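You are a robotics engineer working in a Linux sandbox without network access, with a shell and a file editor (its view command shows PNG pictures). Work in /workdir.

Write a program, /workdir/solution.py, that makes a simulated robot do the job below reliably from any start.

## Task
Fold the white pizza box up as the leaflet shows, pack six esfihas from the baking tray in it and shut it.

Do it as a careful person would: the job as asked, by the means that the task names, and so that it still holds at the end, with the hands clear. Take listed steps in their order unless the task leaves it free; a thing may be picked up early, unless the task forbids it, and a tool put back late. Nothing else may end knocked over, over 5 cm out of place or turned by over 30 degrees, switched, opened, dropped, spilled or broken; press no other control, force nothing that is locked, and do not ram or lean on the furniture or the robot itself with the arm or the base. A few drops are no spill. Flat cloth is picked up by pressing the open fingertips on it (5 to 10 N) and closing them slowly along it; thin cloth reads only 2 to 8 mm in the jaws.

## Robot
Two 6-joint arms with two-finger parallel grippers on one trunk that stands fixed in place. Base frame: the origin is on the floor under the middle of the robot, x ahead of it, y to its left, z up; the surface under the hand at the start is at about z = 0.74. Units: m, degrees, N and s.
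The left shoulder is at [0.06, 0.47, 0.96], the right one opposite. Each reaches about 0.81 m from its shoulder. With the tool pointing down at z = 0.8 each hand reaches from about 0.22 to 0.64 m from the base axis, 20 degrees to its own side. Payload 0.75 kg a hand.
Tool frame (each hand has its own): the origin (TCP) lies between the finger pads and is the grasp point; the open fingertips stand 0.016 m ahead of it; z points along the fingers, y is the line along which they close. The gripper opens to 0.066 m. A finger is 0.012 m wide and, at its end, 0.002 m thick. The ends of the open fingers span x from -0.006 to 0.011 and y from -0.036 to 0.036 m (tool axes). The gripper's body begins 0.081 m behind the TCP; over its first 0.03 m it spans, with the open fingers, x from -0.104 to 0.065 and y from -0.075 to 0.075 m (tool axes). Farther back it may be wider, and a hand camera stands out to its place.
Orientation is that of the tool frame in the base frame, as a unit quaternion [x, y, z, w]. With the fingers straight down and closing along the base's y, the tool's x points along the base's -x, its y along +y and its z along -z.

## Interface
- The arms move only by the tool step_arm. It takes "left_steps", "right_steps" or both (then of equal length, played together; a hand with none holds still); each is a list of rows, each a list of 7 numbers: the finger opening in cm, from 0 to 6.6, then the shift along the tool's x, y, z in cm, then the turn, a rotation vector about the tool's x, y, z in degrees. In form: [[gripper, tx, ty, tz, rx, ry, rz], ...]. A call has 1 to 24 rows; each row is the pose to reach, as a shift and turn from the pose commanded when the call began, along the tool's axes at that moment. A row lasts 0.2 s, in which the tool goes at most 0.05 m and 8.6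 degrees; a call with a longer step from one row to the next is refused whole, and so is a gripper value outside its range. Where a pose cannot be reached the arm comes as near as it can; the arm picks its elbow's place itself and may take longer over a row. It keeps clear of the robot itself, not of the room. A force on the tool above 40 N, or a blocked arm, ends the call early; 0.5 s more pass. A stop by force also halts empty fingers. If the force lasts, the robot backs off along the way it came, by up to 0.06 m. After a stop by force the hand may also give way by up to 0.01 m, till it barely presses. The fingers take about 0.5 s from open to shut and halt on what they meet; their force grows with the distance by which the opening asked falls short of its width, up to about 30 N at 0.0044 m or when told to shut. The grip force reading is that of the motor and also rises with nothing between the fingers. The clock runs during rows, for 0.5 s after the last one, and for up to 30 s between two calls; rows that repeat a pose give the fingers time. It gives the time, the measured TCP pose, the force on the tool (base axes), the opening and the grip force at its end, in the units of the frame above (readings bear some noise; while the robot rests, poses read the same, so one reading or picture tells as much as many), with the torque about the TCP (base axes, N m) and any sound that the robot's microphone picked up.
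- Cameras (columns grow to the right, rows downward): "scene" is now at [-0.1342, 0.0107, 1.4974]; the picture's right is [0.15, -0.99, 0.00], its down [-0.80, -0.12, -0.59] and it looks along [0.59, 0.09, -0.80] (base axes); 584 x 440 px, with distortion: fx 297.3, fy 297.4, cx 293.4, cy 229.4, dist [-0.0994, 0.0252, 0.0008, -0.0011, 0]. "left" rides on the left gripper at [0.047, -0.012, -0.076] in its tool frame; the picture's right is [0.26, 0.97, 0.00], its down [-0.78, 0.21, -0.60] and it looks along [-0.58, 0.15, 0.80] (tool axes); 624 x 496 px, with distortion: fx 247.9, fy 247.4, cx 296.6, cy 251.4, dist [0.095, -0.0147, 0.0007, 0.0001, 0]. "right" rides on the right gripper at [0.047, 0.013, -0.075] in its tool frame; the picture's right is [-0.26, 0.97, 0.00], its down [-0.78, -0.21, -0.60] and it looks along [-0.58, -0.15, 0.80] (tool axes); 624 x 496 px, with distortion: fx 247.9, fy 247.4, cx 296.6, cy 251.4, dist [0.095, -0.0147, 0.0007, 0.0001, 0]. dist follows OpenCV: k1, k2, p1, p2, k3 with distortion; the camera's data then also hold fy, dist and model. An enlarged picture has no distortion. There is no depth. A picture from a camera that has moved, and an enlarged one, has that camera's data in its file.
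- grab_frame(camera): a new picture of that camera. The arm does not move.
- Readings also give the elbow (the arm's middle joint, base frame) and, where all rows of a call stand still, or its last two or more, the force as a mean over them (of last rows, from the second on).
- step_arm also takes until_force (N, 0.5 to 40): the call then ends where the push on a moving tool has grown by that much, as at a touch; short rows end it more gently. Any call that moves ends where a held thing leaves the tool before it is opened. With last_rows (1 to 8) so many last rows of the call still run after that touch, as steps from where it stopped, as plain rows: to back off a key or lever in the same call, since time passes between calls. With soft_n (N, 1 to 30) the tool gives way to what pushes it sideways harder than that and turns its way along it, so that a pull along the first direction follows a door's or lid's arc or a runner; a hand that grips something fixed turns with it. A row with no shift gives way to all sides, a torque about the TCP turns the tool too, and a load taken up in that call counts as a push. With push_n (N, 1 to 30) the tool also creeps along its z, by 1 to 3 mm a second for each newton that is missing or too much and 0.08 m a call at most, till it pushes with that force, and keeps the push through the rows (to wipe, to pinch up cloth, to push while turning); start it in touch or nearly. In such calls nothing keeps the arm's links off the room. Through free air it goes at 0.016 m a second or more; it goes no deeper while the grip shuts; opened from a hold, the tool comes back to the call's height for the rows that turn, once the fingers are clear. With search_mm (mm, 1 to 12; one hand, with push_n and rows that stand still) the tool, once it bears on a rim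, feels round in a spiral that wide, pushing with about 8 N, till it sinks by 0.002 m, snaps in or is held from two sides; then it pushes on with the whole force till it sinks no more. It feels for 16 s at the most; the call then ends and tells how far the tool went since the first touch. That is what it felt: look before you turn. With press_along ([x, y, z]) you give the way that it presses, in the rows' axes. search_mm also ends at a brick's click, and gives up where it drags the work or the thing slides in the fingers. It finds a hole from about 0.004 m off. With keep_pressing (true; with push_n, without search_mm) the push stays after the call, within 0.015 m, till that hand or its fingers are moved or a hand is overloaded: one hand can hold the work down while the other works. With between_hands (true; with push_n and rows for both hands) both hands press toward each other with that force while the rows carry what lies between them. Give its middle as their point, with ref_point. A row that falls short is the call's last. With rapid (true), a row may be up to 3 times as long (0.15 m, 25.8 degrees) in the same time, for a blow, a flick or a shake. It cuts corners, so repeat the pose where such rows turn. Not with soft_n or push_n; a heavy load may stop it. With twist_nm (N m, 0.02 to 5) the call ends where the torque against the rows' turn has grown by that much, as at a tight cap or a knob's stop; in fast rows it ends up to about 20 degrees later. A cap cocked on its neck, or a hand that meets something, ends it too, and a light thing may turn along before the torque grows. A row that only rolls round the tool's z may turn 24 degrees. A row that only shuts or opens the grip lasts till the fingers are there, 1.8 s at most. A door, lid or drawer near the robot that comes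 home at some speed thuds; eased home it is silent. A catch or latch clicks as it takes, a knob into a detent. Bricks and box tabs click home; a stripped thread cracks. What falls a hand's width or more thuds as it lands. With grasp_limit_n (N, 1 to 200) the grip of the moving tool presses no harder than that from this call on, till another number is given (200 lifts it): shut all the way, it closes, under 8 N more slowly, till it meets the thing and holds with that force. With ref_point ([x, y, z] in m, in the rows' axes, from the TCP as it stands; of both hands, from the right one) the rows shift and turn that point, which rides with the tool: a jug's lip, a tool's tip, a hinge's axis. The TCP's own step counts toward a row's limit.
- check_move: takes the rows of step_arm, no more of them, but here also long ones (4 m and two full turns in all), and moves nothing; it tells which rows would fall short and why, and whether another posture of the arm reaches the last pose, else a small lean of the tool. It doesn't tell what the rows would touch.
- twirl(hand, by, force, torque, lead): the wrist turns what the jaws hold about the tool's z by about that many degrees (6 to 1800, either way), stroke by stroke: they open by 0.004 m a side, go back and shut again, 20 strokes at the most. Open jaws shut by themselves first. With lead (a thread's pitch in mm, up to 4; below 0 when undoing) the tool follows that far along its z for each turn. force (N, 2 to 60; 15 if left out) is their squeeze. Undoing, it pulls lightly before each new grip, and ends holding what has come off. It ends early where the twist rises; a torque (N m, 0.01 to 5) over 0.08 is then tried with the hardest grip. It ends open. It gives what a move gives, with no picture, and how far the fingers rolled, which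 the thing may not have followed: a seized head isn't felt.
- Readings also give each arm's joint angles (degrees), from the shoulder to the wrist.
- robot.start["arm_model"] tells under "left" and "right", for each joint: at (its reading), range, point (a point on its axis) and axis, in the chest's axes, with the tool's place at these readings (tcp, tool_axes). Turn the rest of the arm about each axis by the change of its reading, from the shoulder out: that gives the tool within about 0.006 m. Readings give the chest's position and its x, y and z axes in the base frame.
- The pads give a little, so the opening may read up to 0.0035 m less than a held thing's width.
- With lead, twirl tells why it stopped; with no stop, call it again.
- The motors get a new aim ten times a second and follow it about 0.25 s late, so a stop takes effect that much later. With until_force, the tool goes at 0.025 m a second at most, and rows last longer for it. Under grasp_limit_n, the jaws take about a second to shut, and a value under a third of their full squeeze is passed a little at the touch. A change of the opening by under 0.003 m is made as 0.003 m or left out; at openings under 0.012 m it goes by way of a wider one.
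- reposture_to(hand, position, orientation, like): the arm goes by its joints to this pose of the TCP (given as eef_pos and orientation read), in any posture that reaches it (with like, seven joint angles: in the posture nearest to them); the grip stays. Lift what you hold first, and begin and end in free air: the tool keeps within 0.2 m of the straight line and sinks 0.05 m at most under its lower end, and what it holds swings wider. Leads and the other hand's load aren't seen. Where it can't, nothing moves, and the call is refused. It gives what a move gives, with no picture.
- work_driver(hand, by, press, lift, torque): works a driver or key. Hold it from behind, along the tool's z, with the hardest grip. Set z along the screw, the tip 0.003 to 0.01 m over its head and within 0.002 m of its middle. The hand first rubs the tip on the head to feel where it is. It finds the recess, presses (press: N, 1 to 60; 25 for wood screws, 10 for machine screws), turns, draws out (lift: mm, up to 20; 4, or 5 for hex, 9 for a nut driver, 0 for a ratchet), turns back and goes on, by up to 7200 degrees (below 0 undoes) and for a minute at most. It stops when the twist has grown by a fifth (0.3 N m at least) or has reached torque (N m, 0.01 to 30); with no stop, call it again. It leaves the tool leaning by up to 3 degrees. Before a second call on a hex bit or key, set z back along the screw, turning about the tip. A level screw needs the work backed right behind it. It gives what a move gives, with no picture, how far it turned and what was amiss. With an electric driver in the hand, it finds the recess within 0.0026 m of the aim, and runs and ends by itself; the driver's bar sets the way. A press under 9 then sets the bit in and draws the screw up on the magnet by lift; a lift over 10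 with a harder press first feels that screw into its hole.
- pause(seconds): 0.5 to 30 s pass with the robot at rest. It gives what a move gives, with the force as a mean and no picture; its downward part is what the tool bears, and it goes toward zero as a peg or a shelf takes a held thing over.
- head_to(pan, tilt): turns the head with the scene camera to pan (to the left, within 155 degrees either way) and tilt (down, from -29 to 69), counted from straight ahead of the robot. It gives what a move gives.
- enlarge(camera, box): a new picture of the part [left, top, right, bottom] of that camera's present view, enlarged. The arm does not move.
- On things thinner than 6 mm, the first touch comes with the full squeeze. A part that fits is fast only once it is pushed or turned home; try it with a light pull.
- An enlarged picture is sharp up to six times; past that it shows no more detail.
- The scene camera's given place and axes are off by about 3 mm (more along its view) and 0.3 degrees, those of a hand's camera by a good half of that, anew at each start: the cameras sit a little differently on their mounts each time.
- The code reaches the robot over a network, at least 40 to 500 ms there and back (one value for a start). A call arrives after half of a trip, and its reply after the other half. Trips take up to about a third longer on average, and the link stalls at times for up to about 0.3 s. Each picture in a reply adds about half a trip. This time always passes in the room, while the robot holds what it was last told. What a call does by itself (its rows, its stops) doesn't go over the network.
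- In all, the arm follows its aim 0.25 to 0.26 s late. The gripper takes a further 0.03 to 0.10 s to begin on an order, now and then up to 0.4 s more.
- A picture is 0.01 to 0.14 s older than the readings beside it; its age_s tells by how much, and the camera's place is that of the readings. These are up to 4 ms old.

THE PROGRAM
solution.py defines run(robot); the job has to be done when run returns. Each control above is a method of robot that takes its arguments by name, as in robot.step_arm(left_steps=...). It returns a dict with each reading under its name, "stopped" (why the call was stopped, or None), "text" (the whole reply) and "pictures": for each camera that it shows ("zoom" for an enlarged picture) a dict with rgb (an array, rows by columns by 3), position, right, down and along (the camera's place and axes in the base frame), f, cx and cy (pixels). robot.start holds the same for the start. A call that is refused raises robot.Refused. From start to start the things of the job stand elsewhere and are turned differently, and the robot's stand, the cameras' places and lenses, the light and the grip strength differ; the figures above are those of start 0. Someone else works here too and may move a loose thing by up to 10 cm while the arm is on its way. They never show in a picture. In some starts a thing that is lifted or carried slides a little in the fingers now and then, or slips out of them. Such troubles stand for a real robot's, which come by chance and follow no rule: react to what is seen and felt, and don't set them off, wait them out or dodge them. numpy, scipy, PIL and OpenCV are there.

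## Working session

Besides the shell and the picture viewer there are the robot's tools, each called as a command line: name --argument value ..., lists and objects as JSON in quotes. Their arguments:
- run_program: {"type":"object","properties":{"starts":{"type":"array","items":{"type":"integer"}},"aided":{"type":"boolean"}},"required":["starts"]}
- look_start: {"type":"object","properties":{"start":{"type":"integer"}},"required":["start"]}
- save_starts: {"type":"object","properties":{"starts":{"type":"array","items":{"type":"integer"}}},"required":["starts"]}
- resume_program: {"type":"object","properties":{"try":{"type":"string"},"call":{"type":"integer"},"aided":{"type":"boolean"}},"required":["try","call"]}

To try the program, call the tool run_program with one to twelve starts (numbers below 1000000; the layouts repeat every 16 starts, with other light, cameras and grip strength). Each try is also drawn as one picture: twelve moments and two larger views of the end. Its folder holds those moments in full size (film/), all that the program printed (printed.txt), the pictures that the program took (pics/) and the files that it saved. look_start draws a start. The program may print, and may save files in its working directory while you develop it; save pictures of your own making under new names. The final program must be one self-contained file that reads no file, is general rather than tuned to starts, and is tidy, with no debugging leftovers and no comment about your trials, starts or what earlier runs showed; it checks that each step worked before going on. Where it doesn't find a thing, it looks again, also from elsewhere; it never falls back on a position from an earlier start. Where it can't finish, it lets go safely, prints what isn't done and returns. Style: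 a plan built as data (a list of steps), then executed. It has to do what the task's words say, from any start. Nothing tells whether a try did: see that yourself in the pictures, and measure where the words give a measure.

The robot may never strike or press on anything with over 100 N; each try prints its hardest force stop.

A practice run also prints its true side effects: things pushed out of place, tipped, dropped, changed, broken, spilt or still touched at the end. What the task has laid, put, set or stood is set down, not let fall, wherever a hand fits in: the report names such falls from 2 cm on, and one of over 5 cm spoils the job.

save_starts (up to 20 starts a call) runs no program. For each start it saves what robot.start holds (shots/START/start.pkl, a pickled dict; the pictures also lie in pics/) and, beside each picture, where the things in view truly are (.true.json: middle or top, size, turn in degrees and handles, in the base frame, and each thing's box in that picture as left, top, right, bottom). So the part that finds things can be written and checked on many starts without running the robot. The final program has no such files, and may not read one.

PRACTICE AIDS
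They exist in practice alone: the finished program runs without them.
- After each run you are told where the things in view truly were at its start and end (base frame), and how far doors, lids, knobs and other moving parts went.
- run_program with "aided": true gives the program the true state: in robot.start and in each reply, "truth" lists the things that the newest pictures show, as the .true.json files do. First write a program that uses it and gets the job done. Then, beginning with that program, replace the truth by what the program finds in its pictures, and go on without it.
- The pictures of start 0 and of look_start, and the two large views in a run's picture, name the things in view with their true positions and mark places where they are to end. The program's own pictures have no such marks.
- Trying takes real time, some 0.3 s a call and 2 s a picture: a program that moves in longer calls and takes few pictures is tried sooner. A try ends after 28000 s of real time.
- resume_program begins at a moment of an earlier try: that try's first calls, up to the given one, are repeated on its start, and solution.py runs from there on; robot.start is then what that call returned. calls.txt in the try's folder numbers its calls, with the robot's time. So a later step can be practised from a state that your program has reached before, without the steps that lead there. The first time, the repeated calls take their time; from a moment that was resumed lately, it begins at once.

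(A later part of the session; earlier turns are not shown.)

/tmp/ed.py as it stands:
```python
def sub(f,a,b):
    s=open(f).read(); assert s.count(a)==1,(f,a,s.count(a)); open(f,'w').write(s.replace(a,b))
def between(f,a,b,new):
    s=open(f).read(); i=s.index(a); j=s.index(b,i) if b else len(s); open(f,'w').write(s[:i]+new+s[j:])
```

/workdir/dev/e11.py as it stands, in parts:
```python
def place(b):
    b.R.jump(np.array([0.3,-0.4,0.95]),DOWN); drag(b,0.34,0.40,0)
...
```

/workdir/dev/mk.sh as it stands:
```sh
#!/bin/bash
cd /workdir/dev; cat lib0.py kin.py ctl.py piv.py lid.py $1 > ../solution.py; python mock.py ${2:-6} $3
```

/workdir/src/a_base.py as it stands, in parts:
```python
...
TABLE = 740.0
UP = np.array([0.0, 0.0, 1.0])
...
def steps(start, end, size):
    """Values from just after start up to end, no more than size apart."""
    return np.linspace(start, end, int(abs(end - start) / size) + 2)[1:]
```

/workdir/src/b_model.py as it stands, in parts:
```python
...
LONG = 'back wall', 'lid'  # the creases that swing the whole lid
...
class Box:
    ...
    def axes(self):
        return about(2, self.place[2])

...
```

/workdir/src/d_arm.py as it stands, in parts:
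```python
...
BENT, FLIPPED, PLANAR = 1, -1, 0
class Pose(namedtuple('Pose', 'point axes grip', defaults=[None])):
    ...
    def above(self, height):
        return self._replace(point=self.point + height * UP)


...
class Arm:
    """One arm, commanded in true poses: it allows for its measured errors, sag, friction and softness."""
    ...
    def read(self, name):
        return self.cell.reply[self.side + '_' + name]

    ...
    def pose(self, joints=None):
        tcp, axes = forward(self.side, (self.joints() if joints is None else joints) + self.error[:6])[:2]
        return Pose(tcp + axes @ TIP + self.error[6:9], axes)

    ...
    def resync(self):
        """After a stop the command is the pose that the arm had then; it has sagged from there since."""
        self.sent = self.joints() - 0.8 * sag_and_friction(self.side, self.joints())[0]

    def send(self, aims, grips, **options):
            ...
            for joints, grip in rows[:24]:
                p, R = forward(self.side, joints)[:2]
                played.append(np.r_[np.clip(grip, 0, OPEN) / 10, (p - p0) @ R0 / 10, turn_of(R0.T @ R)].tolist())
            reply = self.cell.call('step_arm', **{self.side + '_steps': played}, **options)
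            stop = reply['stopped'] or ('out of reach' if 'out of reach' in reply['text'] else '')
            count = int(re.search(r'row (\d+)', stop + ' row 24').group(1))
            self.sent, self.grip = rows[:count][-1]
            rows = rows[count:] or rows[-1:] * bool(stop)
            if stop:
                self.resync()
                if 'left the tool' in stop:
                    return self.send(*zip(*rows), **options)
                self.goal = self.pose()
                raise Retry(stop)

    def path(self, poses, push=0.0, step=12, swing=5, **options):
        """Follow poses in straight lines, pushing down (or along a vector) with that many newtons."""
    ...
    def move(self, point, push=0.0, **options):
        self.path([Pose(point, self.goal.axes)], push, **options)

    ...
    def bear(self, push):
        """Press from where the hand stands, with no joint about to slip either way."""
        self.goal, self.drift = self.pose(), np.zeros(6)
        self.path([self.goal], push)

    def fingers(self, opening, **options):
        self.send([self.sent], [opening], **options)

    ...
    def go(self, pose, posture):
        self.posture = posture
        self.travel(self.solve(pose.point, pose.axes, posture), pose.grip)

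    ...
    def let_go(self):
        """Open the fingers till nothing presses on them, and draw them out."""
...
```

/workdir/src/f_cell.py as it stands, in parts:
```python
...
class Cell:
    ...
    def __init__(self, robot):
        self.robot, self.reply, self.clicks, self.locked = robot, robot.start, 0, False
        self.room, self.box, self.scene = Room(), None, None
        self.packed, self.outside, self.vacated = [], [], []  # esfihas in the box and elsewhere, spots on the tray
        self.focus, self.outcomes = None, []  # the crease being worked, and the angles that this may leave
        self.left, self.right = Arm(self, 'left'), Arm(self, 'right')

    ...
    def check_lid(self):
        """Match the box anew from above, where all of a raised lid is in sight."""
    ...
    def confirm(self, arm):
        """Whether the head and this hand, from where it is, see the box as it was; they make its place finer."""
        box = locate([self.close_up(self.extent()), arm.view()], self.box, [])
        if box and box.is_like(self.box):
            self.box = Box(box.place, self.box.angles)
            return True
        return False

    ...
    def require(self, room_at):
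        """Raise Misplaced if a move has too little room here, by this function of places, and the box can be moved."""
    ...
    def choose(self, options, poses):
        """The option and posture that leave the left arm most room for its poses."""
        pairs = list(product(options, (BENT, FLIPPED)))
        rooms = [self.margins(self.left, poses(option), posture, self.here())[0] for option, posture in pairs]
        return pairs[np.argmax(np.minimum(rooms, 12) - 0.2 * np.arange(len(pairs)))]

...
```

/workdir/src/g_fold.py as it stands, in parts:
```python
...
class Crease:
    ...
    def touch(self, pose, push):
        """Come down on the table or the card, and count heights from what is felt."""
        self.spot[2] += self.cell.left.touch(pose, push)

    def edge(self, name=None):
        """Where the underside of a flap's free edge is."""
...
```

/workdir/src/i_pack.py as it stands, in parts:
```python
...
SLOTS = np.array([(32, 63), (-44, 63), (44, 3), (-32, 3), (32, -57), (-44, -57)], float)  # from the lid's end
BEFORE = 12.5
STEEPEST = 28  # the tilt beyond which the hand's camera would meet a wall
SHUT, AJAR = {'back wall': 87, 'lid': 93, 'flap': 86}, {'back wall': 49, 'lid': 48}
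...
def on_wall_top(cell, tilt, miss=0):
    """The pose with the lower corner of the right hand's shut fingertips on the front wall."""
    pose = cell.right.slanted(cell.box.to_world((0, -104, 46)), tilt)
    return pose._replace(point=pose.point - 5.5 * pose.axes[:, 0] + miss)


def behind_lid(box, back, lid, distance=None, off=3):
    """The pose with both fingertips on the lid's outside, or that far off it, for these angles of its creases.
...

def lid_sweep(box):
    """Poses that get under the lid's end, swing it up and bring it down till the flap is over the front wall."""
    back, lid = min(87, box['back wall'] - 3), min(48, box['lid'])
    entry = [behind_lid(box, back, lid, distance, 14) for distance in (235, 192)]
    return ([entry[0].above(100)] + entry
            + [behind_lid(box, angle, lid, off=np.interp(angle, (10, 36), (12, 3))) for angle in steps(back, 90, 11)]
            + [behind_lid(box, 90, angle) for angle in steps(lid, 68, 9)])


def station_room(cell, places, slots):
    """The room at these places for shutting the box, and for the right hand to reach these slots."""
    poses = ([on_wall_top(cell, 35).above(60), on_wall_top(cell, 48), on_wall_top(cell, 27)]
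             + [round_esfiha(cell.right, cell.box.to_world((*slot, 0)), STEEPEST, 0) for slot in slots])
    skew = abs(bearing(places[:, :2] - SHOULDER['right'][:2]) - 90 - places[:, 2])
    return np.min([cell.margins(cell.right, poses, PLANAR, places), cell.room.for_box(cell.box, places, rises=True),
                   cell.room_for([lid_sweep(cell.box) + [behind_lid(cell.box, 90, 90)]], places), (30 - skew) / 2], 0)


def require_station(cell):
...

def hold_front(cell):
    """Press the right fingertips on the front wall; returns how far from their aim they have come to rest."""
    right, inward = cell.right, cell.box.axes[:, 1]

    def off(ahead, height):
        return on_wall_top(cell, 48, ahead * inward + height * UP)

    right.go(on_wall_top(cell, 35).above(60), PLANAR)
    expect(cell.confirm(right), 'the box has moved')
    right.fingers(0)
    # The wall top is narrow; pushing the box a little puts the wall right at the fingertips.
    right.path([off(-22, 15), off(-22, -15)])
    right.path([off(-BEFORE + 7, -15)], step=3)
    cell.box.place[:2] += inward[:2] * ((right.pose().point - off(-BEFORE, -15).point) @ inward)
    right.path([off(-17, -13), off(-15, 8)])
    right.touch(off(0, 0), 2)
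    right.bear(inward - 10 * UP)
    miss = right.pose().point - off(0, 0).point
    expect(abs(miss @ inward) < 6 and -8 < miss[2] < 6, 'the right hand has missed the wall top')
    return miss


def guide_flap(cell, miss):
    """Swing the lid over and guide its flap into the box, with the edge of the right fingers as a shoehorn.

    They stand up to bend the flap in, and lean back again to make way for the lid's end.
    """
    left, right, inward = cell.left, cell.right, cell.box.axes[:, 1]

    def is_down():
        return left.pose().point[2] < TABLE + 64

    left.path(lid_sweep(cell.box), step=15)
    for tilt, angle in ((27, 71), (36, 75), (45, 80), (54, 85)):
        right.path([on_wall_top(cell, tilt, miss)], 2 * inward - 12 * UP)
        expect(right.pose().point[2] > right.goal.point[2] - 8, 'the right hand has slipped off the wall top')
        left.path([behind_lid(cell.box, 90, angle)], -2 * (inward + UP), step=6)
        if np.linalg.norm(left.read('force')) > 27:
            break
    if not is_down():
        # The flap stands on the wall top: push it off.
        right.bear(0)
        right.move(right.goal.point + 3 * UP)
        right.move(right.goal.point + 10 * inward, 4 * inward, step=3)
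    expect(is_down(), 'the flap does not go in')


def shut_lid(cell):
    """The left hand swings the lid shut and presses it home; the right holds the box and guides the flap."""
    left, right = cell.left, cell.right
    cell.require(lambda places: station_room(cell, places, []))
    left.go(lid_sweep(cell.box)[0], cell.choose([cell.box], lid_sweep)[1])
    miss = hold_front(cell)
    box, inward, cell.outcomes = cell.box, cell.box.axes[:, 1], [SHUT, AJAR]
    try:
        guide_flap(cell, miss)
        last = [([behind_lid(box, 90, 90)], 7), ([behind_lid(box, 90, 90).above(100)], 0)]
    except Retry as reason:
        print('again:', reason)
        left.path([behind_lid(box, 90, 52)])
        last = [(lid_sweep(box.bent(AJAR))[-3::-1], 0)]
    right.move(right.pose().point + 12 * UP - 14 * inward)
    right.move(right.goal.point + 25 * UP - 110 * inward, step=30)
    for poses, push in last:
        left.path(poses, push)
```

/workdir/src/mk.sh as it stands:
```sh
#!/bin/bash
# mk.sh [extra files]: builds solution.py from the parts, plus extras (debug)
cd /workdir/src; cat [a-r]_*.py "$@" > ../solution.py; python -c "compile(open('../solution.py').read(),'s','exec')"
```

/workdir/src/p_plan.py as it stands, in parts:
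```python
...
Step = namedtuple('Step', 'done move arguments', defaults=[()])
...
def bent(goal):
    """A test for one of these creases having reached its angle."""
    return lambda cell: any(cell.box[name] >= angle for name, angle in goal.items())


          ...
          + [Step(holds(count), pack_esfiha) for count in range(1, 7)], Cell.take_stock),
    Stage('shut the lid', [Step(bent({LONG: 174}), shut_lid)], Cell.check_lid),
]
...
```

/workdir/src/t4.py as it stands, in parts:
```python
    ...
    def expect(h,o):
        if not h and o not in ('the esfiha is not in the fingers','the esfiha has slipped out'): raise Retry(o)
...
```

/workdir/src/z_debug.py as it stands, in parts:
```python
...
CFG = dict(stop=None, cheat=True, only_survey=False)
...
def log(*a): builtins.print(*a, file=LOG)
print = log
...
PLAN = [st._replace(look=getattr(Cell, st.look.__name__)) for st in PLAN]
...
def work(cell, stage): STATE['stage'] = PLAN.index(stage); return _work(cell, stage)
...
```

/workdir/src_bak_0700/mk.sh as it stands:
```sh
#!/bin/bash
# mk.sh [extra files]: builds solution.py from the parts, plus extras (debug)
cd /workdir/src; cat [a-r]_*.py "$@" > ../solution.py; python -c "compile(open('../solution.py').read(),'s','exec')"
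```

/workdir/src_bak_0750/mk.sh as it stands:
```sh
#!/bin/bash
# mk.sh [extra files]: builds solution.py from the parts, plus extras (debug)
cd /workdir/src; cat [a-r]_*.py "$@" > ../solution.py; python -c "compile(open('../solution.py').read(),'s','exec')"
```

```bash
cd /workdir/src; cat /tmp/ed.py; python - <<'E'
exec(open('/tmp/ed.py').read())
between('i_pack.py', 'def guide_flap(cell, miss):', 'def shut_lid(cell):', '''def guide_flap(cell, miss):
    """Swing the lid over, bend its flap in with the edge of the right fingers, and let it slide down that edge."""
    left, right, inward = cell.left, cell.right, cell.box.axes[:, 1]

    def lower(angles):
        for angle in angles:
            left.path([behind_lid(cell.box, 90, angle)], -2 * (inward + UP), step=6)
            if np.linalg.norm(left.read('force')) > 27:
                break

    def is_down():
        return left.pose().point[2] < TABLE + 64

    left.path(lid_sweep(cell.box), step=15)
    right.path([on_wall_top(cell, 27, miss)], 2 * inward - 12 * UP)
    expect(right.pose().point[2] > right.goal.point[2] - 7, 'the right hand has slipped off the wall top')
    lower((71, 74, 77, 80, 84))
    if not is_down():
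        # The lid's end may be jammed on the fingers: let the box give way.
        right.bear(0)
    if not is_down():
        # The flap may stand on the wall top: push it off.
        left.bear(6)
        right.move(right.goal.point + 3 * UP)
        right.move(right.goal.point + 8 * inward, 4 * inward, step=3)
        lower((82, 85))
    expect(is_down(), 'the flap does not go in')


''')
sub('i_pack.py', 'BEFORE = 12.5', 'BEFORE = 14.5')
E
cat > cfg.py <<'E'
CFG['cheat']=False
def _r(cell):
    global BEFORE
    BEFORE = 14.5
    try: shut_lid(cell)
    except Retry as e: log('again', e); let_go(cell)
    cell.check_lid()
CFG['resume']=_r
E
./mk.sh z_debug.py
```

```text
def sub(f,a,b):
    s=open(f).read(); assert s.count(a)==1,(f,a,s.count(a)); open(f,'w').write(s.replace(a,b))
def between(f,a,b,new):
    s=open(f).read(); i=s.index(a); j=s.index(b,i) if b else len(s); open(f,'w').write(s[:i]+new+s[j:])
```

resume_program --try "110_start1" --call 1003 --aided true

```text
start 1: the program ran to its end; ended at 1751 s after 42 calls; force stops 0; side effects: none; picture: runs/112_start1/film.png
truly, at the start (base frame, m): white pizza box middle [0.351, 0.308, 0.741], turned -6.0 degrees; esfiha middle [0.427, -0.12, 0.753], turned 131.0 degrees; white pizza box inside top [0.351, 0.31, 0.743], turned -6.0 degrees; esfiha middle [0.467, -0.049, 0.753], turned 81.0 degrees; esfiha middle [0.324, 0.031, 0.753], turned -119.0 degrees; esfiha middle [0.356, -0.08, 0.753], turned 31.0 degrees; esfiha middle [0.284, -0.04, 0.753], turned -69.0 degrees; esfiha middle [0.396, -0.009, 0.753], turned -19.0 degrees; white pizza box right side middle [0.474, 0.296, 0.741], turned to 0.0 degrees (shut 90.0, open 0.0); white pizza box right front ear middle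 [0.46, 0.166, 0.741], turned to 0.0 degrees (shut 90.0, open 0.0); white pizza box front wall middle [0.338, 0.181, 0.741], turned to -0.0 degrees (shut 90.0, open 0.0); white pizza box wall top middle [0.336, 0.156, 0.741], turned to 0.0 degrees (shut 90.0, open 0.0); white pizza box right back ear middle [0.486, 0.423, 0.741], turned to 0.0 degrees (shut 90.0, open 0.0); leaflet middle [0.682, 0.249, 0.873], turned -84.0 degrees; white pizza box inner wall middle [0.333, 0.132, 0.741], turned to 0.0 degrees (shut 90.0, open 0.0); white pizza box back wall middle [0.364, 0.436, 0.741], turned to -0.0 degrees (shut 90.0, open 0.0)
truly, at the end (base frame, m): white pizza box inside top [0.336, 0.235, 0.743], turned -10.0 degrees; white pizza box back wall middle [0.354, 0.339, 0.763], turned to 87.2 degrees (shut 90.0, open 0.0)
truly, parts that move: white pizza box right side turns from 90 (shut) to 0 (open) degrees: 0 at the start, 0 to 91.4 on the way, 90.6 at the end; white pizza box right front ear turns from 90 (shut) to 0 (open) degrees: 0 at the start, 0 to 0 on the way, 0 at the end; white pizza box front wall turns from 90 (shut) to 0 (open) degrees: -0 at the start, -0 to 89.4 on the way, 89.3 at the end; white pizza box wall top turns from 90 (shut) to 0 (open) degrees: 0 at the start, 0 to 91.5 on the way, 91.5 at the end; white pizza box right back ear turns from 90 (shut) to 0 (open) degrees: 0 at the start, 0 to 89.4 on the way, 89.4 at the end; white pizza box inner wall turns from 90 (shut) to 0 (open) degrees: 0 at the start, 0 to 87.6 on the way, 87.6 at the end; white pizza box back wall turns from 90 (shut) to 0 (open) degrees: -0 at the start, -0 to 90.6 on the way, 87.2 at the end; white pizza box lid flap turns from 90 (shut) to 0 (open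) degrees: 55.2 at the start, 55.1 to 103.6 on the way, 84.8 at the end
done calls 40 real 64 f=85 nW=91 l=95 fW=90 nbe=89 bw=87 fbe=89 fs=91 wt=92 iw=88 fw=89 nfe=90 ns=90
```

```bash
cd /workdir; cat > /tmp/sl.sh <<'E'
grep -v "swing_to\|settle\|reposture\|head_to\|RESUMED\| fingers " /workdir/runs/$1/log.txt | cut -c1-${2:-130}
E
bash /tmp/sl.sh 112_start1; cd src; sed -i 's/BEFORE = 14.5/BEFORE = 10.5/' cfg.py; ./mk.sh z_debug.py
```

```text
 confirm right True 8 pic 3 t 1692 place 340 224 -10 d -0.3 1.7 -0.6  
   10 hold_front r @ -1 -120 37 e -0 1 2 F -3 -5 3 g 0.0 26N  box 340 223 -10  
   11 hold_front r @ 0 -114 34 e 1 -2 -1 F -5 -8 4 g 0.0 26N  box 341 229 -10  
   12 hold_front r @ -1 -114 59 e 0 1 1 F 1 2 -4 g 0.0 26N  box 342 230 -10  
   13 touch r @ -3 -101 57 e -2 -0 -1 F -4 -9 3 g 0.0 26N  box 342 230 -10  
   17 touch r @ -1 -99 51 e 1 2 5 F -3 -7 7 g 0.0 26N  box 342 230 -10  
   18 bear r @ -1 -100 51 e -1 -1 0 F 1 2 9 g 0.0 26N  box 342 230 -10  
   19 guide_flap l @ 1 285 142 e 2 263 59 F 6 4 -4 g 50.0 0N l=8 box 342 230 -10  
   20 guide_flap l @ -1 77 117 e 1 55 35 F 0 1 5 g 50.0 0N l=24 bw=91 box 342 230 -10  
   21 guide_flap l @ -1 24 83 e -1 2 0 F -2 3 4 g 50.0 0N l=68 box 341 230 -10  
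   22 guide_flap r @ -1 -99 49 e 0 -0 0 F -2 -5 14 g 0.0 26N f=92 l=66 box 342 230 -10  
   23 lower l @ 1 19 80 e 2 3 1 F -2 8 6 g 49.8 0N f=98 l=70 box 342 230 -10  
   24 lower l @ 1 17 78 e 2 6 3 F -2 11 13 g 50.0 0N f=99 l=72 box 342 230 -10  
   25 lower l @ 0 12 72 e 2 3 1 F -2 7 8 g 50.0 0N f=103 l=77 box 342 229 -10  
   26 lower l @ 0 11 71 e 2 3 5 F 1 9 17 g 50.0 0N  box 342 229 -10  
   27 lower l @ -1 8 61 e 0 1 2 F -2 7 10 g 49.8 0N f=100 l=88 box 342 229 -10  
   28 shut_lid r @ -0 -112 62 e 0 2 1 F 6 14 -4 g 0.0 26N f=88 l=89 box 341 230 -10  
   29 shut_lid r @ 0 -223 86 e 2 1 -1 F 4 8 -3 g 0.0 26N bw=87 box 341 230 -10  
   30 shut_lid l @ -1 5 48 e -1 0 -0 F -4 1 15 g 50.0 1N f=85 l=95 box 341 230 -10  
   31 shut_lid l @ 0 7 148 e 1 1 -0 F 0 0 -4 g 50.0 0N  box 341 230 -10  
 LID 40 pic 5 t 1746 place 343 232 -10 d 1.9 2.6 -0.5 bw=86 l=96 f=57 BAD fbe 84/89 nbe 82/89
```

resume_program --try "110_start1" --call 1003 --aided true

```text
start 1: the program ran to its end; ended at 1761 s after 44 calls; force stops 0; side effects: none; picture: runs/113_start1/film.png
truly, at the start (base frame, m): white pizza box middle [0.351, 0.308, 0.741], turned -6.0 degrees; esfiha middle [0.427, -0.12, 0.753], turned 131.0 degrees; white pizza box inside top [0.351, 0.31, 0.743], turned -6.0 degrees; esfiha middle [0.467, -0.049, 0.753], turned 81.0 degrees; esfiha middle [0.324, 0.031, 0.753], turned -119.0 degrees; esfiha middle [0.356, -0.08, 0.753], turned 31.0 degrees; esfiha middle [0.284, -0.04, 0.753], turned -69.0 degrees; esfiha middle [0.396, -0.009, 0.753], turned -19.0 degrees; white pizza box right side middle [0.474, 0.296, 0.741], turned to 0.0 degrees (shut 90.0, open 0.0); white pizza box right front ear middle [0.46, 0.166, 0.741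], turned to 0.0 degrees (shut 90.0, open 0.0); white pizza box front wall middle [0.338, 0.181, 0.741], turned to -0.0 degrees (shut 90.0, open 0.0); white pizza box wall top middle [0.336, 0.156, 0.741], turned to 0.0 degrees (shut 90.0, open 0.0); white pizza box right back ear middle [0.486, 0.423, 0.741], turned to 0.0 degrees (shut 90.0, open 0.0); leaflet middle [0.682, 0.249, 0.873], turned -84.0 degrees; white pizza box inner wall middle [0.333, 0.132, 0.741], turned to 0.0 degrees (shut 90.0, open 0.0); white pizza box back wall middle [0.364, 0.436, 0.741], turned to -0.0 degrees (shut 90.0, open 0.0)
truly, at the end (base frame, m): white pizza box middle [0.34, 0.248, 0.741], turned -10.0 degrees; esfiha middle [0.285, 0.199, 0.752], turned 116.0 degrees; white pizza box back wall middle [0.358, 0.354, 0.763], turned to 86.1 degrees (shut 90.0, open 0.0); white pizza box lid middle [0.342, 0.257, 0.801], turned to 84.4 degrees (shut 90.0, open 0.0)
truly, parts that move: white pizza box right side turns from 90 (shut) to 0 (open) degrees: 0 at the start, 0 to 91.4 on the way, 90.6 at the end; white pizza box right front ear turns from 90 (shut) to 0 (open) degrees: 0 at the start, 0 to 0 on the way, 0 at the end; white pizza box front wall turns from 90 (shut) to 0 (open) degrees: -0 at the start, -0 to 90.6 on the way, 89.3 at the end; white pizza box wall top turns from 90 (shut) to 0 (open) degrees: 0 at the start, 0 to 91.4 on the way, 91.1 at the end; white pizza box right back ear turns from 90 (shut) to 0 (open) degrees: 0 at the start, 0 to 89.3 on the way, 89.3 at the end; white pizza box inner wall turns from 90 (shut) to 0 (open) degrees: 0 at the start, 0 to 87.9 on the way, 87.9 at the end; white pizza box back wall turns from 90 (shut) to 0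 (open) degrees: -0 at the start, -0 to 90.6 on the way, 86.1 at the end; white pizza box lid flap turns from 90 (shut) to 0 (open) degrees: 55.2 at the start, 55.1 to 89.6 on the way, 85.7 at the end
done calls 42 real 74 f=86 nW=91 l=84 fW=90 nbe=89 bw=86 fbe=89 fs=91 wt=91 iw=88 fw=89 nfe=90 ns=89
```

```bash
bash /tmp/sl.sh 113_start1
```

```text
 confirm right True 8 pic 3 t 1692 place 340 224 -10 d -0.5 1.7 -0.6  
   10 hold_front r @ -1 -120 36 e 0 0 1 F -3 -5 3 g 0.0 26N  box 340 223 -10  
   11 hold_front r @ -0 -114 33 e 1 -2 -2 F -4 -9 2 g 0.0 26N  box 342 233 -10  
   12 hold_front r @ -1 -117 60 e 0 2 2 F 1 3 -5 g 0.0 26N  box 342 233 -10  
   13 touch r @ -2 -104 58 e -1 -1 0 F -2 -9 3 g 0.0 26N  box 342 233 -10  
   14 touch r @ -3 -106 49 e -0 1 3 F -6 -8 8 g 0.0 26N  box 344 236 -10  
   15 bear r @ -3 -107 49 e 0 -1 -0 F 3 4 8 g 0.0 26N  box 344 236 -10  
   16 guide_flap l @ -0 279 142 e 2 263 59 F 6 4 -5 g 50.0 0N l=8 box 344 236 -10  
   17 guide_flap l @ -1 71 116 e 1 55 34 F 1 0 5 g 50.0 0N l=29 bw=91 box 344 236 -10  
   18 guide_flap l @ -3 17 83 e -1 1 0 F -1 2 3 g 50.0 0N l=70 box 344 236 -10  
   19 guide_flap r @ -4 -112 44 e -2 -4 -4 F -5 -15 18 g 0.0 26N f=72 fw=91 box 344 238 -10  
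   20 lower l @ -1 11 80 e 1 2 1 F -4 7 6 g 50.0 0N f=77 l=72 box 344 238 -10  
   21 lower l @ -1 7 77 e 1 3 2 F -3 10 10 g 50.0 0N f=78 l=74 box 344 238 -10  
   22 lower l @ -1 4 73 e 1 3 2 F 0 9 12 g 50.2 0N f=79 l=77 box 344 238 -10  
   23 lower l @ -1 1 69 e 1 2 3 F -4 10 12 g 50.2 0N l=80 box 344 238 -10  
   24 lower l @ -0 1 68 e 2 3 10 F -9 16 29 g 50.5 2N  box 344 238 -10  
   25 bear r @ -4 -112 44 e -0 -1 0 F 1 4 2 g 0.0 26N  box 344 238 -10  
   26 bear l @ -0 2 69 e -0 0 0 F -0 3 10 g 50.5 2N  box 344 238 -10  
   27 guide_flap r @ -4 -113 44 e -1 -1 -3 F 4 11 -4 g 0.0 26N f=77 fw=89 box 344 238 -10  
   28 guide_flap r @ -3 -108 47 e 2 -0 1 F -7 -21 4 g 0.0 26N f=87 fw=91 box 346 242 -10  
   29 lower l @ 0 0 70 e 4 6 8 F -2 15 23 g 50.5 2N f=90 box 346 242 -10  
again: the flap does not go in
   30 shut_lid l @ -2 34 94 e -0 1 0 F 0 -0 -4 g 50.0 0N f=86 l=84 bw=86 fw=89 box 346 245 -10  
   31 shut_lid r @ -11 -118 63 e 1 1 0 F 6 14 -3 g 0.0 26N  box 346 245 -10  
   32 shut_lid r @ -11 -229 87 e 1 -1 -1 F 3 8 -2 g 0.0 26N nbe=89 fbe=89 box 346 245 -10  
   33 shut_lid l @ -3 118 267 e -1 -0 -101 F 1 1 -4 g 50.0 0N  box 346 245 -10  
   34 shut_lid l @ -2 118 367 e -1 -0 -1 F -0 1 -4 g 50.0 0N  box 346 245 -10  
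 LID 42 pic 5 t 1754 place 348 247 -10 d 1.4 2.0 -0.2 bw=85 l=85 f=38 BAD fbe 84/89 nbe 82/89
```

```bash
cd /workdir/src; python - <<'E'
exec(open('/tmp/ed.py').read())
between('i_pack.py', 'def hold_front(cell):', None, '''def hold_front(cell):
    """Press the right fingertips on the front wall; returns how far from their aim they have come to rest."""
    right, inward = cell.right, cell.box.axes[:, 1]

    def off(ahead, height):
        return on_wall_top(cell, 48, ahead * inward + height * UP)

    right.go(on_wall_top(cell, 35).above(60), PLANAR)
    expect(cell.confirm(right), 'the box has moved')
    right.fingers(0)
    # The wall top is narrow; pushing the box a little puts the wall right at the fingertips.
    abutting = off(-BEFORE, -15)
    right.path([off(-24, 15), off(-24, -15)])
    right.move(abutting.point + 7 * inward, step=3)
    cell.box.place[:2] += inward[:2] * ((right.pose().point - abutting.point) @ inward)
    right.path([off(-19, -13), off(-17, 8)])
    right.touch(off(0, 0), 2)
    right.bear(inward - 10 * UP)
    miss = right.pose().point - off(0, 0).point
    expect(abs(miss @ inward) < 6 and -8 < miss[2] < 6, 'the right hand has missed the wall top')
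    return miss


def lower_lid(cell, back, angles, push):
    """Bring the lid down through these angles, as far as it goes without force."""
    for angle in angles:
        cell.left.path([behind_lid(cell.box, back, angle)], push, step=6)
        if np.linalg.norm(cell.left.read('force')) > 27:
            break


def guide_flap(cell, miss):
    """Swing the lid over, bend its flap in with the edge of the right fingers, and let it slide down that edge."""
    left, right, inward = cell.left, cell.right, cell.box.axes[:, 1]

    def is_down():
        return left.pose().point[2] < TABLE + 64

    left.path(lid_sweep(cell.box), step=15)
    right.path([on_wall_top(cell, 27, miss)], 2 * inward - 12 * UP)
    expect(right.pose().point[2] > right.goal.point[2] - 7, 'the right hand has slipped off the wall top')
    lower_lid(cell, 90, (71, 74, 77, 80, 84), -2 * (inward + UP))
    if not is_down():
        # The lid's end may be jammed on the fingers: let the box give way.
        right.bear(0)
    if not is_down():
        # The flap may stand on the wall top: push it off.
        left.bear(6)
        right.move(right.goal.point + 3 * UP)
        right.move(right.goal.point + 8 * inward, 4 * inward, step=3)
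    expect(is_down(), 'the flap does not go in')


def shut_lid(cell):
    """The left hand swings the lid shut; the right holds the box and guides the flap."""
    left, right = cell.left, cell.right
    cell.require(lambda places: station_room(cell, places, []))
    left.go(lid_sweep(cell.box)[0], cell.choose([cell.box], lid_sweep)[1])
    miss = hold_front(cell)
    box, inward, cell.outcomes = cell.box, cell.box.axes[:, 1], [SHUT, AJAR]
    try:
        guide_flap(cell, miss)
        last = [([behind_lid(box, 90, 90)], 7), ([behind_lid(box, 90, 90).above(100)], 0)]
    except Retry as reason:
        print('again:', reason)
        left.path([behind_lid(box, 90, 52)])
        last = [(lid_sweep(box.bent(AJAR))[-3::-1], 0)]
    right.move(right.pose().point + 12 * UP - 14 * inward)
    right.move(right.goal.point + 25 * UP - 110 * inward, step=30)
    for poses, push in last:
        left.path(poses, push)


def press_lid(cell):
    """Press home a lid whose flap is only just in."""
    def poses(box):
        return [behind_lid(box, 86, 78).above(40), behind_lid(box, 86, 94)]

    cell.left.go(poses(cell.box)[0], cell.choose([cell.box], poses)[1])
    expect(cell.confirm(cell.left), 'the box has moved')
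    cell.outcomes = [SHUT, AJAR]
    lower_lid(cell, 86, (84, 88, 91, 94), 7)
    cell.left.path([cell.left.goal.above(100)])
''')
sub('p_plan.py', "[Step(bent({LONG: 174}), shut_lid)]", "[Step(bent({LONG: 162}), shut_lid), Step(bent({LONG: 175}), press_lid)]")
E
cat > cfg.py <<'E'
CFG['cheat']=False
def _r(cell):
    global BEFORE
    BEFORE = 10.5
    log(work(cell, PLAN[-1]))
CFG['resume']=_r
E
./mk.sh z_debug.py
```

```text
(no output)
```

resume_program --try "110_start1" --call 1003 --aided true

```text
start 1: the program ran to its end; ended at 2057 s after 214 calls; force stops 3, the hardest at 56 N; side effects: none; picture: runs/114_start1/film.png
truly, at the start (base frame, m): white pizza box middle [0.351, 0.308, 0.741], turned -6.0 degrees; esfiha middle [0.427, -0.12, 0.753], turned 131.0 degrees; white pizza box inside top [0.351, 0.31, 0.743], turned -6.0 degrees; esfiha middle [0.467, -0.049, 0.753], turned 81.0 degrees; esfiha middle [0.324, 0.031, 0.753], turned -119.0 degrees; esfiha middle [0.356, -0.08, 0.753], turned 31.0 degrees; esfiha middle [0.284, -0.04, 0.753], turned -69.0 degrees; esfiha middle [0.396, -0.009, 0.753], turned -19.0 degrees; white pizza box right side middle [0.474, 0.296, 0.741], turned to 0.0 degrees (shut 90.0, open 0.0); white pizza box right front ear middle [0.46, 0.166, 0.741], turned to 0.0 degrees (shut 90.0, open 0.0); white pizza box front wall middle [0.338, 0.181, 0.741], turned to -0.0 degrees (shut 90.0, open 0.0); white pizza box wall top middle [0.336, 0.156, 0.741], turned to 0.0 degrees (shut 90.0, open 0.0); white pizza box right back ear middle [0.486, 0.423, 0.741], turned to 0.0 degrees (shut 90.0, open 0.0); leaflet middle [0.682, 0.249, 0.873], turned -84.0 degrees; white pizza box inner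 wall middle [0.333, 0.132, 0.741], turned to 0.0 degrees (shut 90.0, open 0.0); white pizza box back wall middle [0.364, 0.436, 0.741], turned to -0.0 degrees (shut 90.0, open 0.0)
truly, at the end (base frame, m): white pizza box middle [0.374, 0.201, 0.741], turned -24.0 degrees; esfiha middle [0.432, 0.247, 0.752], turned -166.0 degrees; white pizza box inside top [0.374, 0.203, 0.743], turned -24.0 degrees; esfiha middle [0.348, 0.267, 0.752], turned -51.0 degrees; esfiha middle [0.411, 0.183, 0.752], turned -114.0 degrees; esfiha middle [0.343, 0.216, 0.752], turned 26.0 degrees; esfiha middle [0.377, 0.133, 0.752], turned -13.0 degrees; esfiha middle [0.306, 0.161, 0.752], turned 103.0 degrees; white pizza box lid flap middle [0.417, 0.297, 0.983], turned to 55.8 degrees (shut 90.0, open 0.0); white pizza box left lid wing middle [0.33, 0.344, 0.875], turned to 84.9 degrees (shut 90.0, open 0.0); white pizza box lid middle [0.427, 0.319, 0.874], turned to 49.0 degrees (shut 90.0, open 0.0); white pizza box right lid wing middle [0.509, 0.263, 0.875], turned to 85.4 degrees (shut 90.0, open 0.0); white pizza box left back ear middle [0.346, 0.329, 0.763], turned to 85.7 degrees (shut 90.0, open 0.0); white pizza box back wall middle [0.424, 0.312, 0.757], turned to 45.6 degrees (shut 90.0, open 0.0)
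truly, parts that move: white pizza box right side turns from 90 (shut) to 0 (open) degrees: 0 at the start, 0 to 91.4 on the way, 89.7 at the end; white pizza box right front ear turns from 90 (shut) to 0 (open) degrees: 0 at the start, 0 to 90 on the way, 89.5 at the end; white pizza box front wall turns from 90 (shut) to 0 (open) degrees: -0 at the start, -0 to 90.6 on the way, 89.3 at the end; white pizza box wall top turns from 90 (shut) to 0 (open) degrees: 0 at the start, 0 to 91.4 on the way, 89.6 at the end; white pizza box right back ear turns from 90 (shut) to 0 (open) degrees: 0 at the start, 0 to 127.5 on the way, 86 at the end; white pizza box inner wall turns from 90 (shut) to 0 (open) degrees: 0 at the start, 0 to 89.5 on the way, 89.5 at the end; white pizza box back wall turns from 90 (shut) to 0 (open) degrees: -0 at the start, -0 to 90.6 on the way, 45.6 at the end; white pizza box lid flap turns from 90 (shut) to 0 (open) degrees: 55.2 at the start, 55.1 to 85.1 on the way, 55.8 at the end
done calls 212 real 376 f=56 nW=85 l=49 fW=85 nbe=86 bw=46 fbe=86 fs=90 wt=90 iw=90 fw=89 nfe=90 ns=89 ffe=90
```

```bash
bash /tmp/sl.sh 114_start1
```

```text
STEP shut_lid call 2 real 1
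 confirm right True 8 pic 3 t 1692 place 340 224 -10 d -0.3 1.7 -0.6  
   10 hold_front r @ -0 -122 36 e 1 1 1 F -2 -5 3 g 0.0 26N  box 340 223 -10  
   11 hold_front r @ -1 -115 32 e 0 -2 -3 F -4 -9 4 g 0.0 26N  box 342 233 -10  
   12 hold_front r @ -1 -119 59 e 1 2 1 F 0 3 -4 g 0.0 26N  box 342 233 -10  
   13 touch r @ -2 -105 58 e -1 -1 -0 F -4 -9 2 g 0.0 26N  box 342 233 -10  
   17 touch r @ -1 -104 50 e -0 1 4 F -5 -10 9 g 0.0 26N fw=91 box 342 234 -10  
   18 bear r @ -2 -109 46 e -1 -4 -4 F 1 -1 9 g 0.0 25N  box 342 234 -10  
   19 guide_flap l @ 1 281 142 e 2 263 59 F 6 5 -3 g 50.0 0N l=8 box 343 234 -10  
   20 guide_flap l @ -1 72 117 e 0 55 35 F 0 1 5 g 50.0 0N l=28 bw=91 box 343 234 -10  
   21 guide_flap l @ -1 20 82 e 0 2 0 F -0 2 5 g 50.0 0N l=69 box 343 234 -10  
   22 guide_flap r @ -4 -110 45 e -1 -2 0 F -4 -12 18 g 0.0 26N f=74 box 343 234 -10  
   23 lower_lid l @ -1 15 80 e 1 3 1 F -3 8 6 g 50.0 0N f=79 l=72 box 343 234 -10  
   24 lower_lid l @ -1 10 77 e 1 3 2 F -5 10 10 g 50.0 0N f=81 l=74 box 343 234 -10  
   25 lower_lid l @ -0 10 76 e 1 6 6 F 0 17 24 g 50.3 1N  box 343 234 -10  
   26 bear r @ -4 -111 45 e -0 -1 0 F 2 4 1 g 0.0 26N f=80 fw=89 box 343 234 -10  
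   27 bear l @ -0 11 76 e 0 1 -0 F -1 2 9 g 50.5 2N f=77 l=76 box 343 234 -10  
   28 guide_flap r @ -3 -112 45 e 0 -3 -3 F -0 -0 -4 g 0.0 26N f=72 l=78 box 343 234 -10  
   29 guide_flap r @ -4 -106 47 e 3 -2 -1 F -8 -25 4 g 0.0 26N f=85 l=75 fw=91 box 345 236 -9  
again: the flap does not go in
   30 shut_lid l @ -0 34 95 e 1 0 1 F 1 -0 -2 g 50.0 0N f=56 l=67 fw=89 box 344 244 -11  
   31 shut_lid r @ -9 -119 63 e -1 1 0 F 6 14 -3 g 0.0 26N  box 344 244 -11  
   32 shut_lid r @ -7 -229 88 e 1 0 -0 F 4 8 -2 g 0.0 26N nbe=89 bw=83 fbe=89 box 344 244 -11  
   33 shut_lid l @ -2 120 268 e -1 0 -100 F 2 0 -3 g 50.0 0N l=44 box 344 244 -11  
   34 shut_lid l @ -2 119 367 e -1 -1 -1 F 0 1 -3 g 50.0 0N  box 344 244 -11  
 LID 42 pic 5 t 1753 place 343 245 -11 d -1.2 1.4 -0.6 bw=52 l=43 f=55 
STEP shut_lid call 42 real 80
 confirm right True 48 pic 7 t 1762 place 341 246 -11 d -2.7 2.1 -0.6  
   50 hold_front r @ -3 -122 37 e 0 1 2 F -3 -5 3 g 0.0 26N  box 344 244 -11  
   51 hold_front r @ -3 -114 34 e 1 -1 -1 F -3 -10 3 g 0.0 26N  box 346 255 -11  
   52 hold_front r @ -3 -118 62 e 0 3 4 F 2 7 -5 g 0.0 26N  box 346 255 -11  
   53 touch r @ -3 -105 58 e -0 -1 -0 F -5 -9 3 g 0.0 26N  box 346 255 -11  
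   57 touch r @ -1 -104 50 e 2 1 4 F -4 -11 9 g 0.0 26N fw=91 box 346 256 -11  
   58 bear r @ -3 -106 49 e -2 -1 -1 F 0 1 10 g 0.0 26N fw=89 box 346 256 -11  
   59 guide_flap l @ -3 69 96 e -1 53 14 F 4 1 -3 g 50.2 1N l=61 bw=74 box 346 257 -11  
   60 guide_flap l @ -3 18 83 e -1 1 0 F 1 2 3 g 50.0 1N l=69 box 346 257 -11  
   61 guide_flap r @ -4 -110 45 e -0 -4 -3 F -4 -14 16 g 0.0 25N f=71 fw=91 box 347 258 -11  
   62 lower_lid l @ -4 13 79 e -0 2 0 F -0 6 6 g 50.0 0N f=79 l=72 box 347 258 -11  
   63 lower_lid l @ -3 9 77 e 0 3 2 F -2 8 9 g 50.0 0N f=80 l=74 box 347 258 -11  
   64 lower_lid l @ -3 9 76 e 1 7 6 F -8 17 21 g 50.2 0N  box 347 258 -11  
   65 bear r @ -4 -111 45 e -0 -1 0 F -1 -4 1 g 0.0 26N l=78 box 347 258 -11  
   66 bear l @ -2 6 70 e 0 2 -2 F -0 2 6 g 50.2 0N f=79 l=81 box 347 258 -11  
   67 guide_flap r @ -3 -112 45 e 0 -2 -2 F 0 0 -5 g 0.0 26N f=74 fw=89 box 347 258 -11  
   68 guide_flap r @ -9 -105 51 e -5 5 4 F -7 -19 3 g 0.0 26N f=85 l=84 box 349 265 -11  
again: the flap does not go in
   69 shut_lid l @ -3 28 94 e 0 1 0 F -1 -1 -4 g 50.0 0N f=74 bw=86 box 350 272 -11  
   70 shut_lid r @ -11 -125 64 e -0 1 -0 F 7 17 -2 g 0.0 25N f=56 l=68 box 350 273 -11  
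   71 shut_lid r @ -11 -234 87 e 1 1 -1 F 2 9 -4 g 0.0 26N nbe=89 bw=83 fbe=89 box 350 273 -11  
   72 shut_lid l @ -3 112 268 e -1 0 -101 F 1 1 -4 g 50.0 0N l=51 box 350 273 -11  
   73 shut_lid l @ -3 112 367 e -1 -0 -1 F 1 1 -5 g 50.0 0N  box 350 273 -11  
 LID 81 pic 9 t 1816 place 349 273 -11 d -0.9 0.9 -0.6 bw=55 l=50 f=56 
STEP shut_lid call 81 real 151
 MOVE
 confirm left True 85 pic 11 t 1825 place 349 273 -11 d -1.6 -0.0 -0.6  
 hover fs 102 0 +1 +1 85 pic 11 t 1825 place 349 273 -11 d -1.6 -0.0 -0.6  
   86 move_box l @ 98 -1 18 e -2 0 -0 F -0 1 2 g 31.9 0N ffe=90 box 350 273 -11  
   87 move_box l @ 99 -2 18 e -1 -0 -0 F -3 2 2 g 1.7 34N  box 350 273 -11  
   89 move_box l @ 100 -2 19 e -2 1 0 F -8 7 5 g 1.7 33N fbe=86 fs=90 box 381 203 -20  
   90 move_box l @ 100 -3 72 e -0 -1 0 F 0 0 -5 g 31.7 0N  box 381 202 -20  
 LID 96 pic 13 t 1842 place 379 203 -21 d -1.9 1.5 -0.8  BAD l 47/49 bw 47/45
STEP shut_lid call 96 real 178
 confirm right True 102 pic 15 t 1852 place 378 204 -21 d -2.7 2.7 -0.8  
   104 hold_front r @ -3 -120 40 e 2 3 5 F -2 -1 3 g 0.0 25N  box 381 202 -20  
   105 hold_front r @ -4 -115 33 e -0 -2 -2 F -5 -10 3 g 0.0 25N  box 384 212 -20  
   106 hold_front r @ -4 -120 59 e -0 1 1 F 1 3 -4 g 0.0 25N  box 384 212 -20  
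   107 touch r @ -4 -105 58 e -0 -1 -0 F -4 -8 3 g 0.0 25N  box 384 212 -20  
   108 touch r @ -6 -104 50 e -2 2 4 F -6 -8 8 g 0.0 26N fw=91 box 385 213 -20  
   109 bear r @ -7 -106 49 e -1 -2 -1 F 2 1 10 g 0.0 26N iw=89 fw=89 box 385 214 -20  
   110 guide_flap l @ -1 81 105 e 2 65 22 F -1 9 19 g 50.7 3N l=64 bw=63 box 385 214 -20  
   111 guide_flap l @ -4 80 105 e 9 59 23 F 0 0 2 g 49.8 0N nW=88 l=62 bw=67 wt=90 fw=91 box 391 206 -24  ['stopped in row 5 (left
again: stopped in row 5 (left hand): the force on the tool passed its limit at 56 N (the readings are from after the stop); the co
   112 shut_lid l @ -4 68 101 e 8 20 8 F 2 6 7 g 49.2 0N nW=86 l=60 bw=75 box 390 206 -23  
   113 shut_lid r @ -1 -97 89 e 5 9 26 F 4 9 -4 g 0.0 25N bw=76 fw=89 box 383 197 -23  
   114 shut_lid r @ 3 -207 107 e 5 9 19 F 3 6 -4 g 0.0 26N l=58 fW=85 nbe=127 fbe=128 box 383 197 -23  
   115 shut_lid l @ -13 144 268 e -1 -0 -100 F -0 1 -4 g 49.8 0N l=51 box 383 197 -23  
   116 shut_lid l @ -13 143 365 e -0 -1 -3 F -0 0 -3 g 49.8 0N  box 383 197 -23  
 LID 124 pic 17 t 1893 place 381 197 -23 d -2.5 0.7 -0.3 bw=57 l=47 f=55 BAD l 47/51 fW 92/86 bw 57/53
STEP shut_lid call 124 real 228
 confirm right True 130 pic 19 t 1904 place 382 198 -23 d -0.9 1.7 -0.3  
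   132 hold_front r @ -0 -121 38 e 1 2 3 F -0 -4 3 g 0.0 26N  box 383 197 -23  
   133 hold_front r @ -2 -114 34 e -0 -1 -1 F -4 -9 3 g 0.0 26N  box 387 206 -23  
   134 hold_front r @ -2 -118 62 e -0 3 4 F 3 6 -5 g 0.0 26N  box 387 207 -23  
   135 touch r @ -2 -106 58 e -0 -2 -0 F -3 -7 2 g 0.0 26N  box 387 207 -23  
   137 touch r @ -1 -105 50 e 1 0 4 F -3 -9 8 g 0.0 26N  box 387 208 -23  
   138 bear r @ -1 -109 46 e -0 -4 -4 F 0 2 8 g 0.0 26N  box 387 208 -23  
   139 guide_flap l @ 0 82 104 e 2 64 22 F 4 12 9 g 50.3 2N l=63 bw=64 fw=91 box 388 207 -23  
   140 guide_flap l @ -0 81 103 e 7 60 21 F 0 1 2 g 49.8 0N nW=85 l=62 bw=67 box 391 202 -25  ['stopped in row 4 (left hand): the 
again: stopped in row 4 (left hand): the force on the tool passed its limit at 51 N (the readings are from after the stop); the co
   141 shut_lid l @ -0 78 103 e 8 31 9 F 0 14 13 g 50.0 0N bw=69 box 391 202 -25  
   142 shut_lid r @ -1 -91 81 e 0 9 22 F 4 8 -5 g 0.0 26N bw=71 fw=89 box 381 182 -25  
   143 shut_lid r @ 3 -201 101 e 1 8 18 F 2 7 -4 g 0.0 26N nbe=109 fbe=108 box 381 182 -25  
   144 shut_lid l @ -11 155 268 e -0 -1 -100 F 1 0 -4 g 49.8 0N l=51 box 381 182 -25  
   145 shut_lid l @ -11 154 368 e -1 -1 -1 F -8 -0 -3 g 49.8 0N  box 381 182 -25  
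 LID 153 pic 21 t 1946 place 379 183 -26 d -2.3 1.2 -0.8 bw=57 l=47 f=55 BAD l 47/51 fW 92/85
STEP shut_lid call 153 real 272
 MOVE
 confirm left True 157 pic 23 t 1956 place 380 182 -26 d -1.3 0.9 -0.8  BAD fW 92/85
 hover fs 102 0 +1 +1 157 pic 23 t 1956 place 380 182 -26 d -1.3 0.9 -0.8  BAD fW 92/85
   158 move_box l @ 98 0 18 e -1 1 -0 F -1 2 2 g 31.7 0N bw=45 box 381 182 -25  
   159 move_box l @ 100 1 18 e 0 1 -0 F -2 3 2 g 1.9 33N  box 381 182 -26  
   161 move_box l @ 100 1 18 e -1 0 -0 F 0 -2 2 g 1.9 34N  box 379 198 -24  
   162 move_box l @ 100 0 71 e -1 -0 -1 F 1 -0 -3 g 31.9 0N  box 379 198 -24  
 LID 168 pic 25 t 1973 place 377 199 -25 d -1.8 1.2 -0.8  BAD l 45/49 fW 89/85 bw 49/45
STEP shut_lid call 168 real 299
 confirm right True 174 pic 27 t 1982 place 379 200 -25 d -0.2 2.4 -0.9  
   176 hold_front r @ -3 -121 36 e 0 1 1 F -2 -6 3 g 0.0 23N  box 379 198 -24  
   177 hold_front r @ -3 -114 34 e 0 -1 -1 F -4 -9 3 g 0.0 24N  box 384 208 -24  
   178 hold_front r @ -4 -117 60 e -0 3 2 F 2 5 -4 g 0.0 23N  box 384 208 -24  
   179 touch r @ -2 -104 57 e 1 -0 -1 F -3 -8 2 g 0.0 23N  box 384 208 -24  
   181 touch r @ -3 -105 50 e -0 1 3 F -5 -8 9 g 0.0 23N fw=91 box 385 211 -24  
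   182 bear r @ -3 -107 49 e -0 -2 -1 F -1 -1 11 g 0.0 23N fw=89 box 385 211 -24  
   183 guide_flap l @ 2 81 104 e 3 65 22 F 2 7 18 g 50.3 2N l=63 bw=64 box 385 211 -24  
   184 guide_flap l @ 1 81 105 e 8 61 23 F 1 0 2 g 49.8 0N l=62 bw=67 fw=91 box 388 205 -26  ['stopped in row 5 (left hand): the f
again: stopped in row 5 (left hand): the force on the tool passed its limit at 51 N (the readings are from after the stop); the co
   185 shut_lid l @ 1 78 103 e 9 31 10 F -0 14 13 g 50.0 0N bw=68 box 388 205 -26  
   186 shut_lid r @ -2 -87 87 e 0 10 26 F 5 8 -5 g 0.0 24N bw=70 fw=89 box 377 185 -27  
   187 shut_lid r @ 5 -197 106 e 3 9 20 F 3 6 -4 g 0.0 23N nbe=108 fbe=107 box 377 185 -27  
   188 shut_lid l @ -11 154 267 e -1 -1 -101 F 1 0 -3 g 50.0 0N l=51 box 377 185 -27  
   189 shut_lid l @ -11 155 368 e -1 -0 -0 F -9 -1 -3 g 50.0 0N  box 377 185 -27  
 LID 197 pic 29 t 2025 place 375 185 -27 d -2.2 0.8 -0.1 bw=57 l=48 f=55 BAD l 48/51 fW 89/85
STEP shut_lid call 197 real 347
 MOVE
 confirm left True 201 pic 31 t 2035 place 376 185 -27 d -1.3 0.6 -0.1  BAD fW 89/85
 hover fs 102 0 +1 +1 201 pic 31 t 2035 place 376 185 -27 d -1.3 0.6 -0.1  BAD fW 89/85
   202 move_box l @ 99 0 19 e -0 1 0 F -0 -1 3 g 31.9 0N bw=46 box 377 185 -27  
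   203 move_box l @ 100 1 18 e -1 1 -0 F 0 1 5 g 1.9 33N  box 376 185 -27  
   205 move_box l @ 99 -1 18 e -1 -0 -0 F -1 -1 3 g 1.9 33N  box 380 198 -24  
   206 move_box l @ 99 1 71 e -0 1 -0 F 1 -2 -4 g 31.9 0N  box 380 198 -24  
 LID 212 pic 33 t 2053 place 378 199 -25 d -2.1 1.5 -0.9  BAD l 46/49 fW 89/85 bw 49/46
False
```

```bash
cd /workdir/src; python - <<'E'
exec(open('/tmp/ed.py').read())
between('i_pack.py', 'def lid_sweep(box):', 'def station_room', '''def lid_sweep(box):
    """Poses that raise the back wall, and then bring the lid down till its flap is over the front wall.

    A lying lid is lifted by its end; one that stands ajar is pushed close to its crease.
    """
    back, lid = min(87, box['back wall'] - 3), min(52, box['lid'])
    if back + lid > 75:
        poses = ([behind_lid(box, back, lid, 10, off) for off in (50, 14)]
                 + [behind_lid(box, angle, lid, 10) for angle in steps(back, 90, 11)]
                 + [behind_lid(box, 90, *stage) for stage in ((56, 10), (65, 30), (68, 55), (68, 92))])
    else:
        poses = ([behind_lid(box, back, lid, distance, 14) for distance in (235, 192)]
                 + [behind_lid(box, angle, lid, off=np.interp(angle, (10, 36), (12, 3))) for angle in steps(back, 90, 11)]
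                 + [behind_lid(box, 90, angle) for angle in steps(lid, 68, 9)])
    return [poses[0].above(100)] + poses


''')
sub('i_pack.py', 'BEFORE = 14.5\n', '')
sub('i_pack.py', 'off(-BEFORE, -15)', 'off(-cell.stride, -15)')
sub('i_pack.py', '''    lower_lid(cell, 90, (71, 74, 77, 80, 84), -2 * (inward + UP))
''', '''    lower_lid(cell, 90, (71, 74, 77, 80, 84), -2 * (inward + UP))
    cell.stride -= np.clip((right.pose().point - on_wall_top(cell, 27).point) @ inward, -2.5, 2.5)
''')
sub('i_pack.py', "right.pose().point[2] > right.goal.point[2] - 7", "right.pose().point[2] > right.goal.point[2] - 8")
sub('i_pack.py', '''        left.path([behind_lid(box, 90, 52)])
        last = [(lid_sweep(box.bent(AJAR))[-3::-1], 0)]
''', '''        left.move(left.goal.point + 15 * UP + 10 * inward)
        last = [([behind_lid(box, *angles, 92, 8) for angles in ((83, 60), (65, 52), (40, 40))], 0)]
''')
sub('f_cell.py', "        self.left, self.right = Arm(self, 'left'), Arm(self, 'right')", "        self.stride = 14.5  # of the right fingertips from the front wall's face onto its top; it allows for their slips\n        self.left, self.right = Arm(self, 'left'), Arm(self, 'right')")
sub('d_arm.py', '''            if stop:
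                self.resync()
''', '''            if stop:
                for arm in (self.cell.left, self.cell.right) if 'force' in stop else [self]:
                    arm.resync()
''')
E
cat > cfg.py <<'E'
CFG['cheat']=False
def _r(cell):
    cell.stride = 9
    log(work(cell, PLAN[-1]))
CFG['resume']=_r
E
./mk.sh z_debug.py
```

```text
(no output)
```

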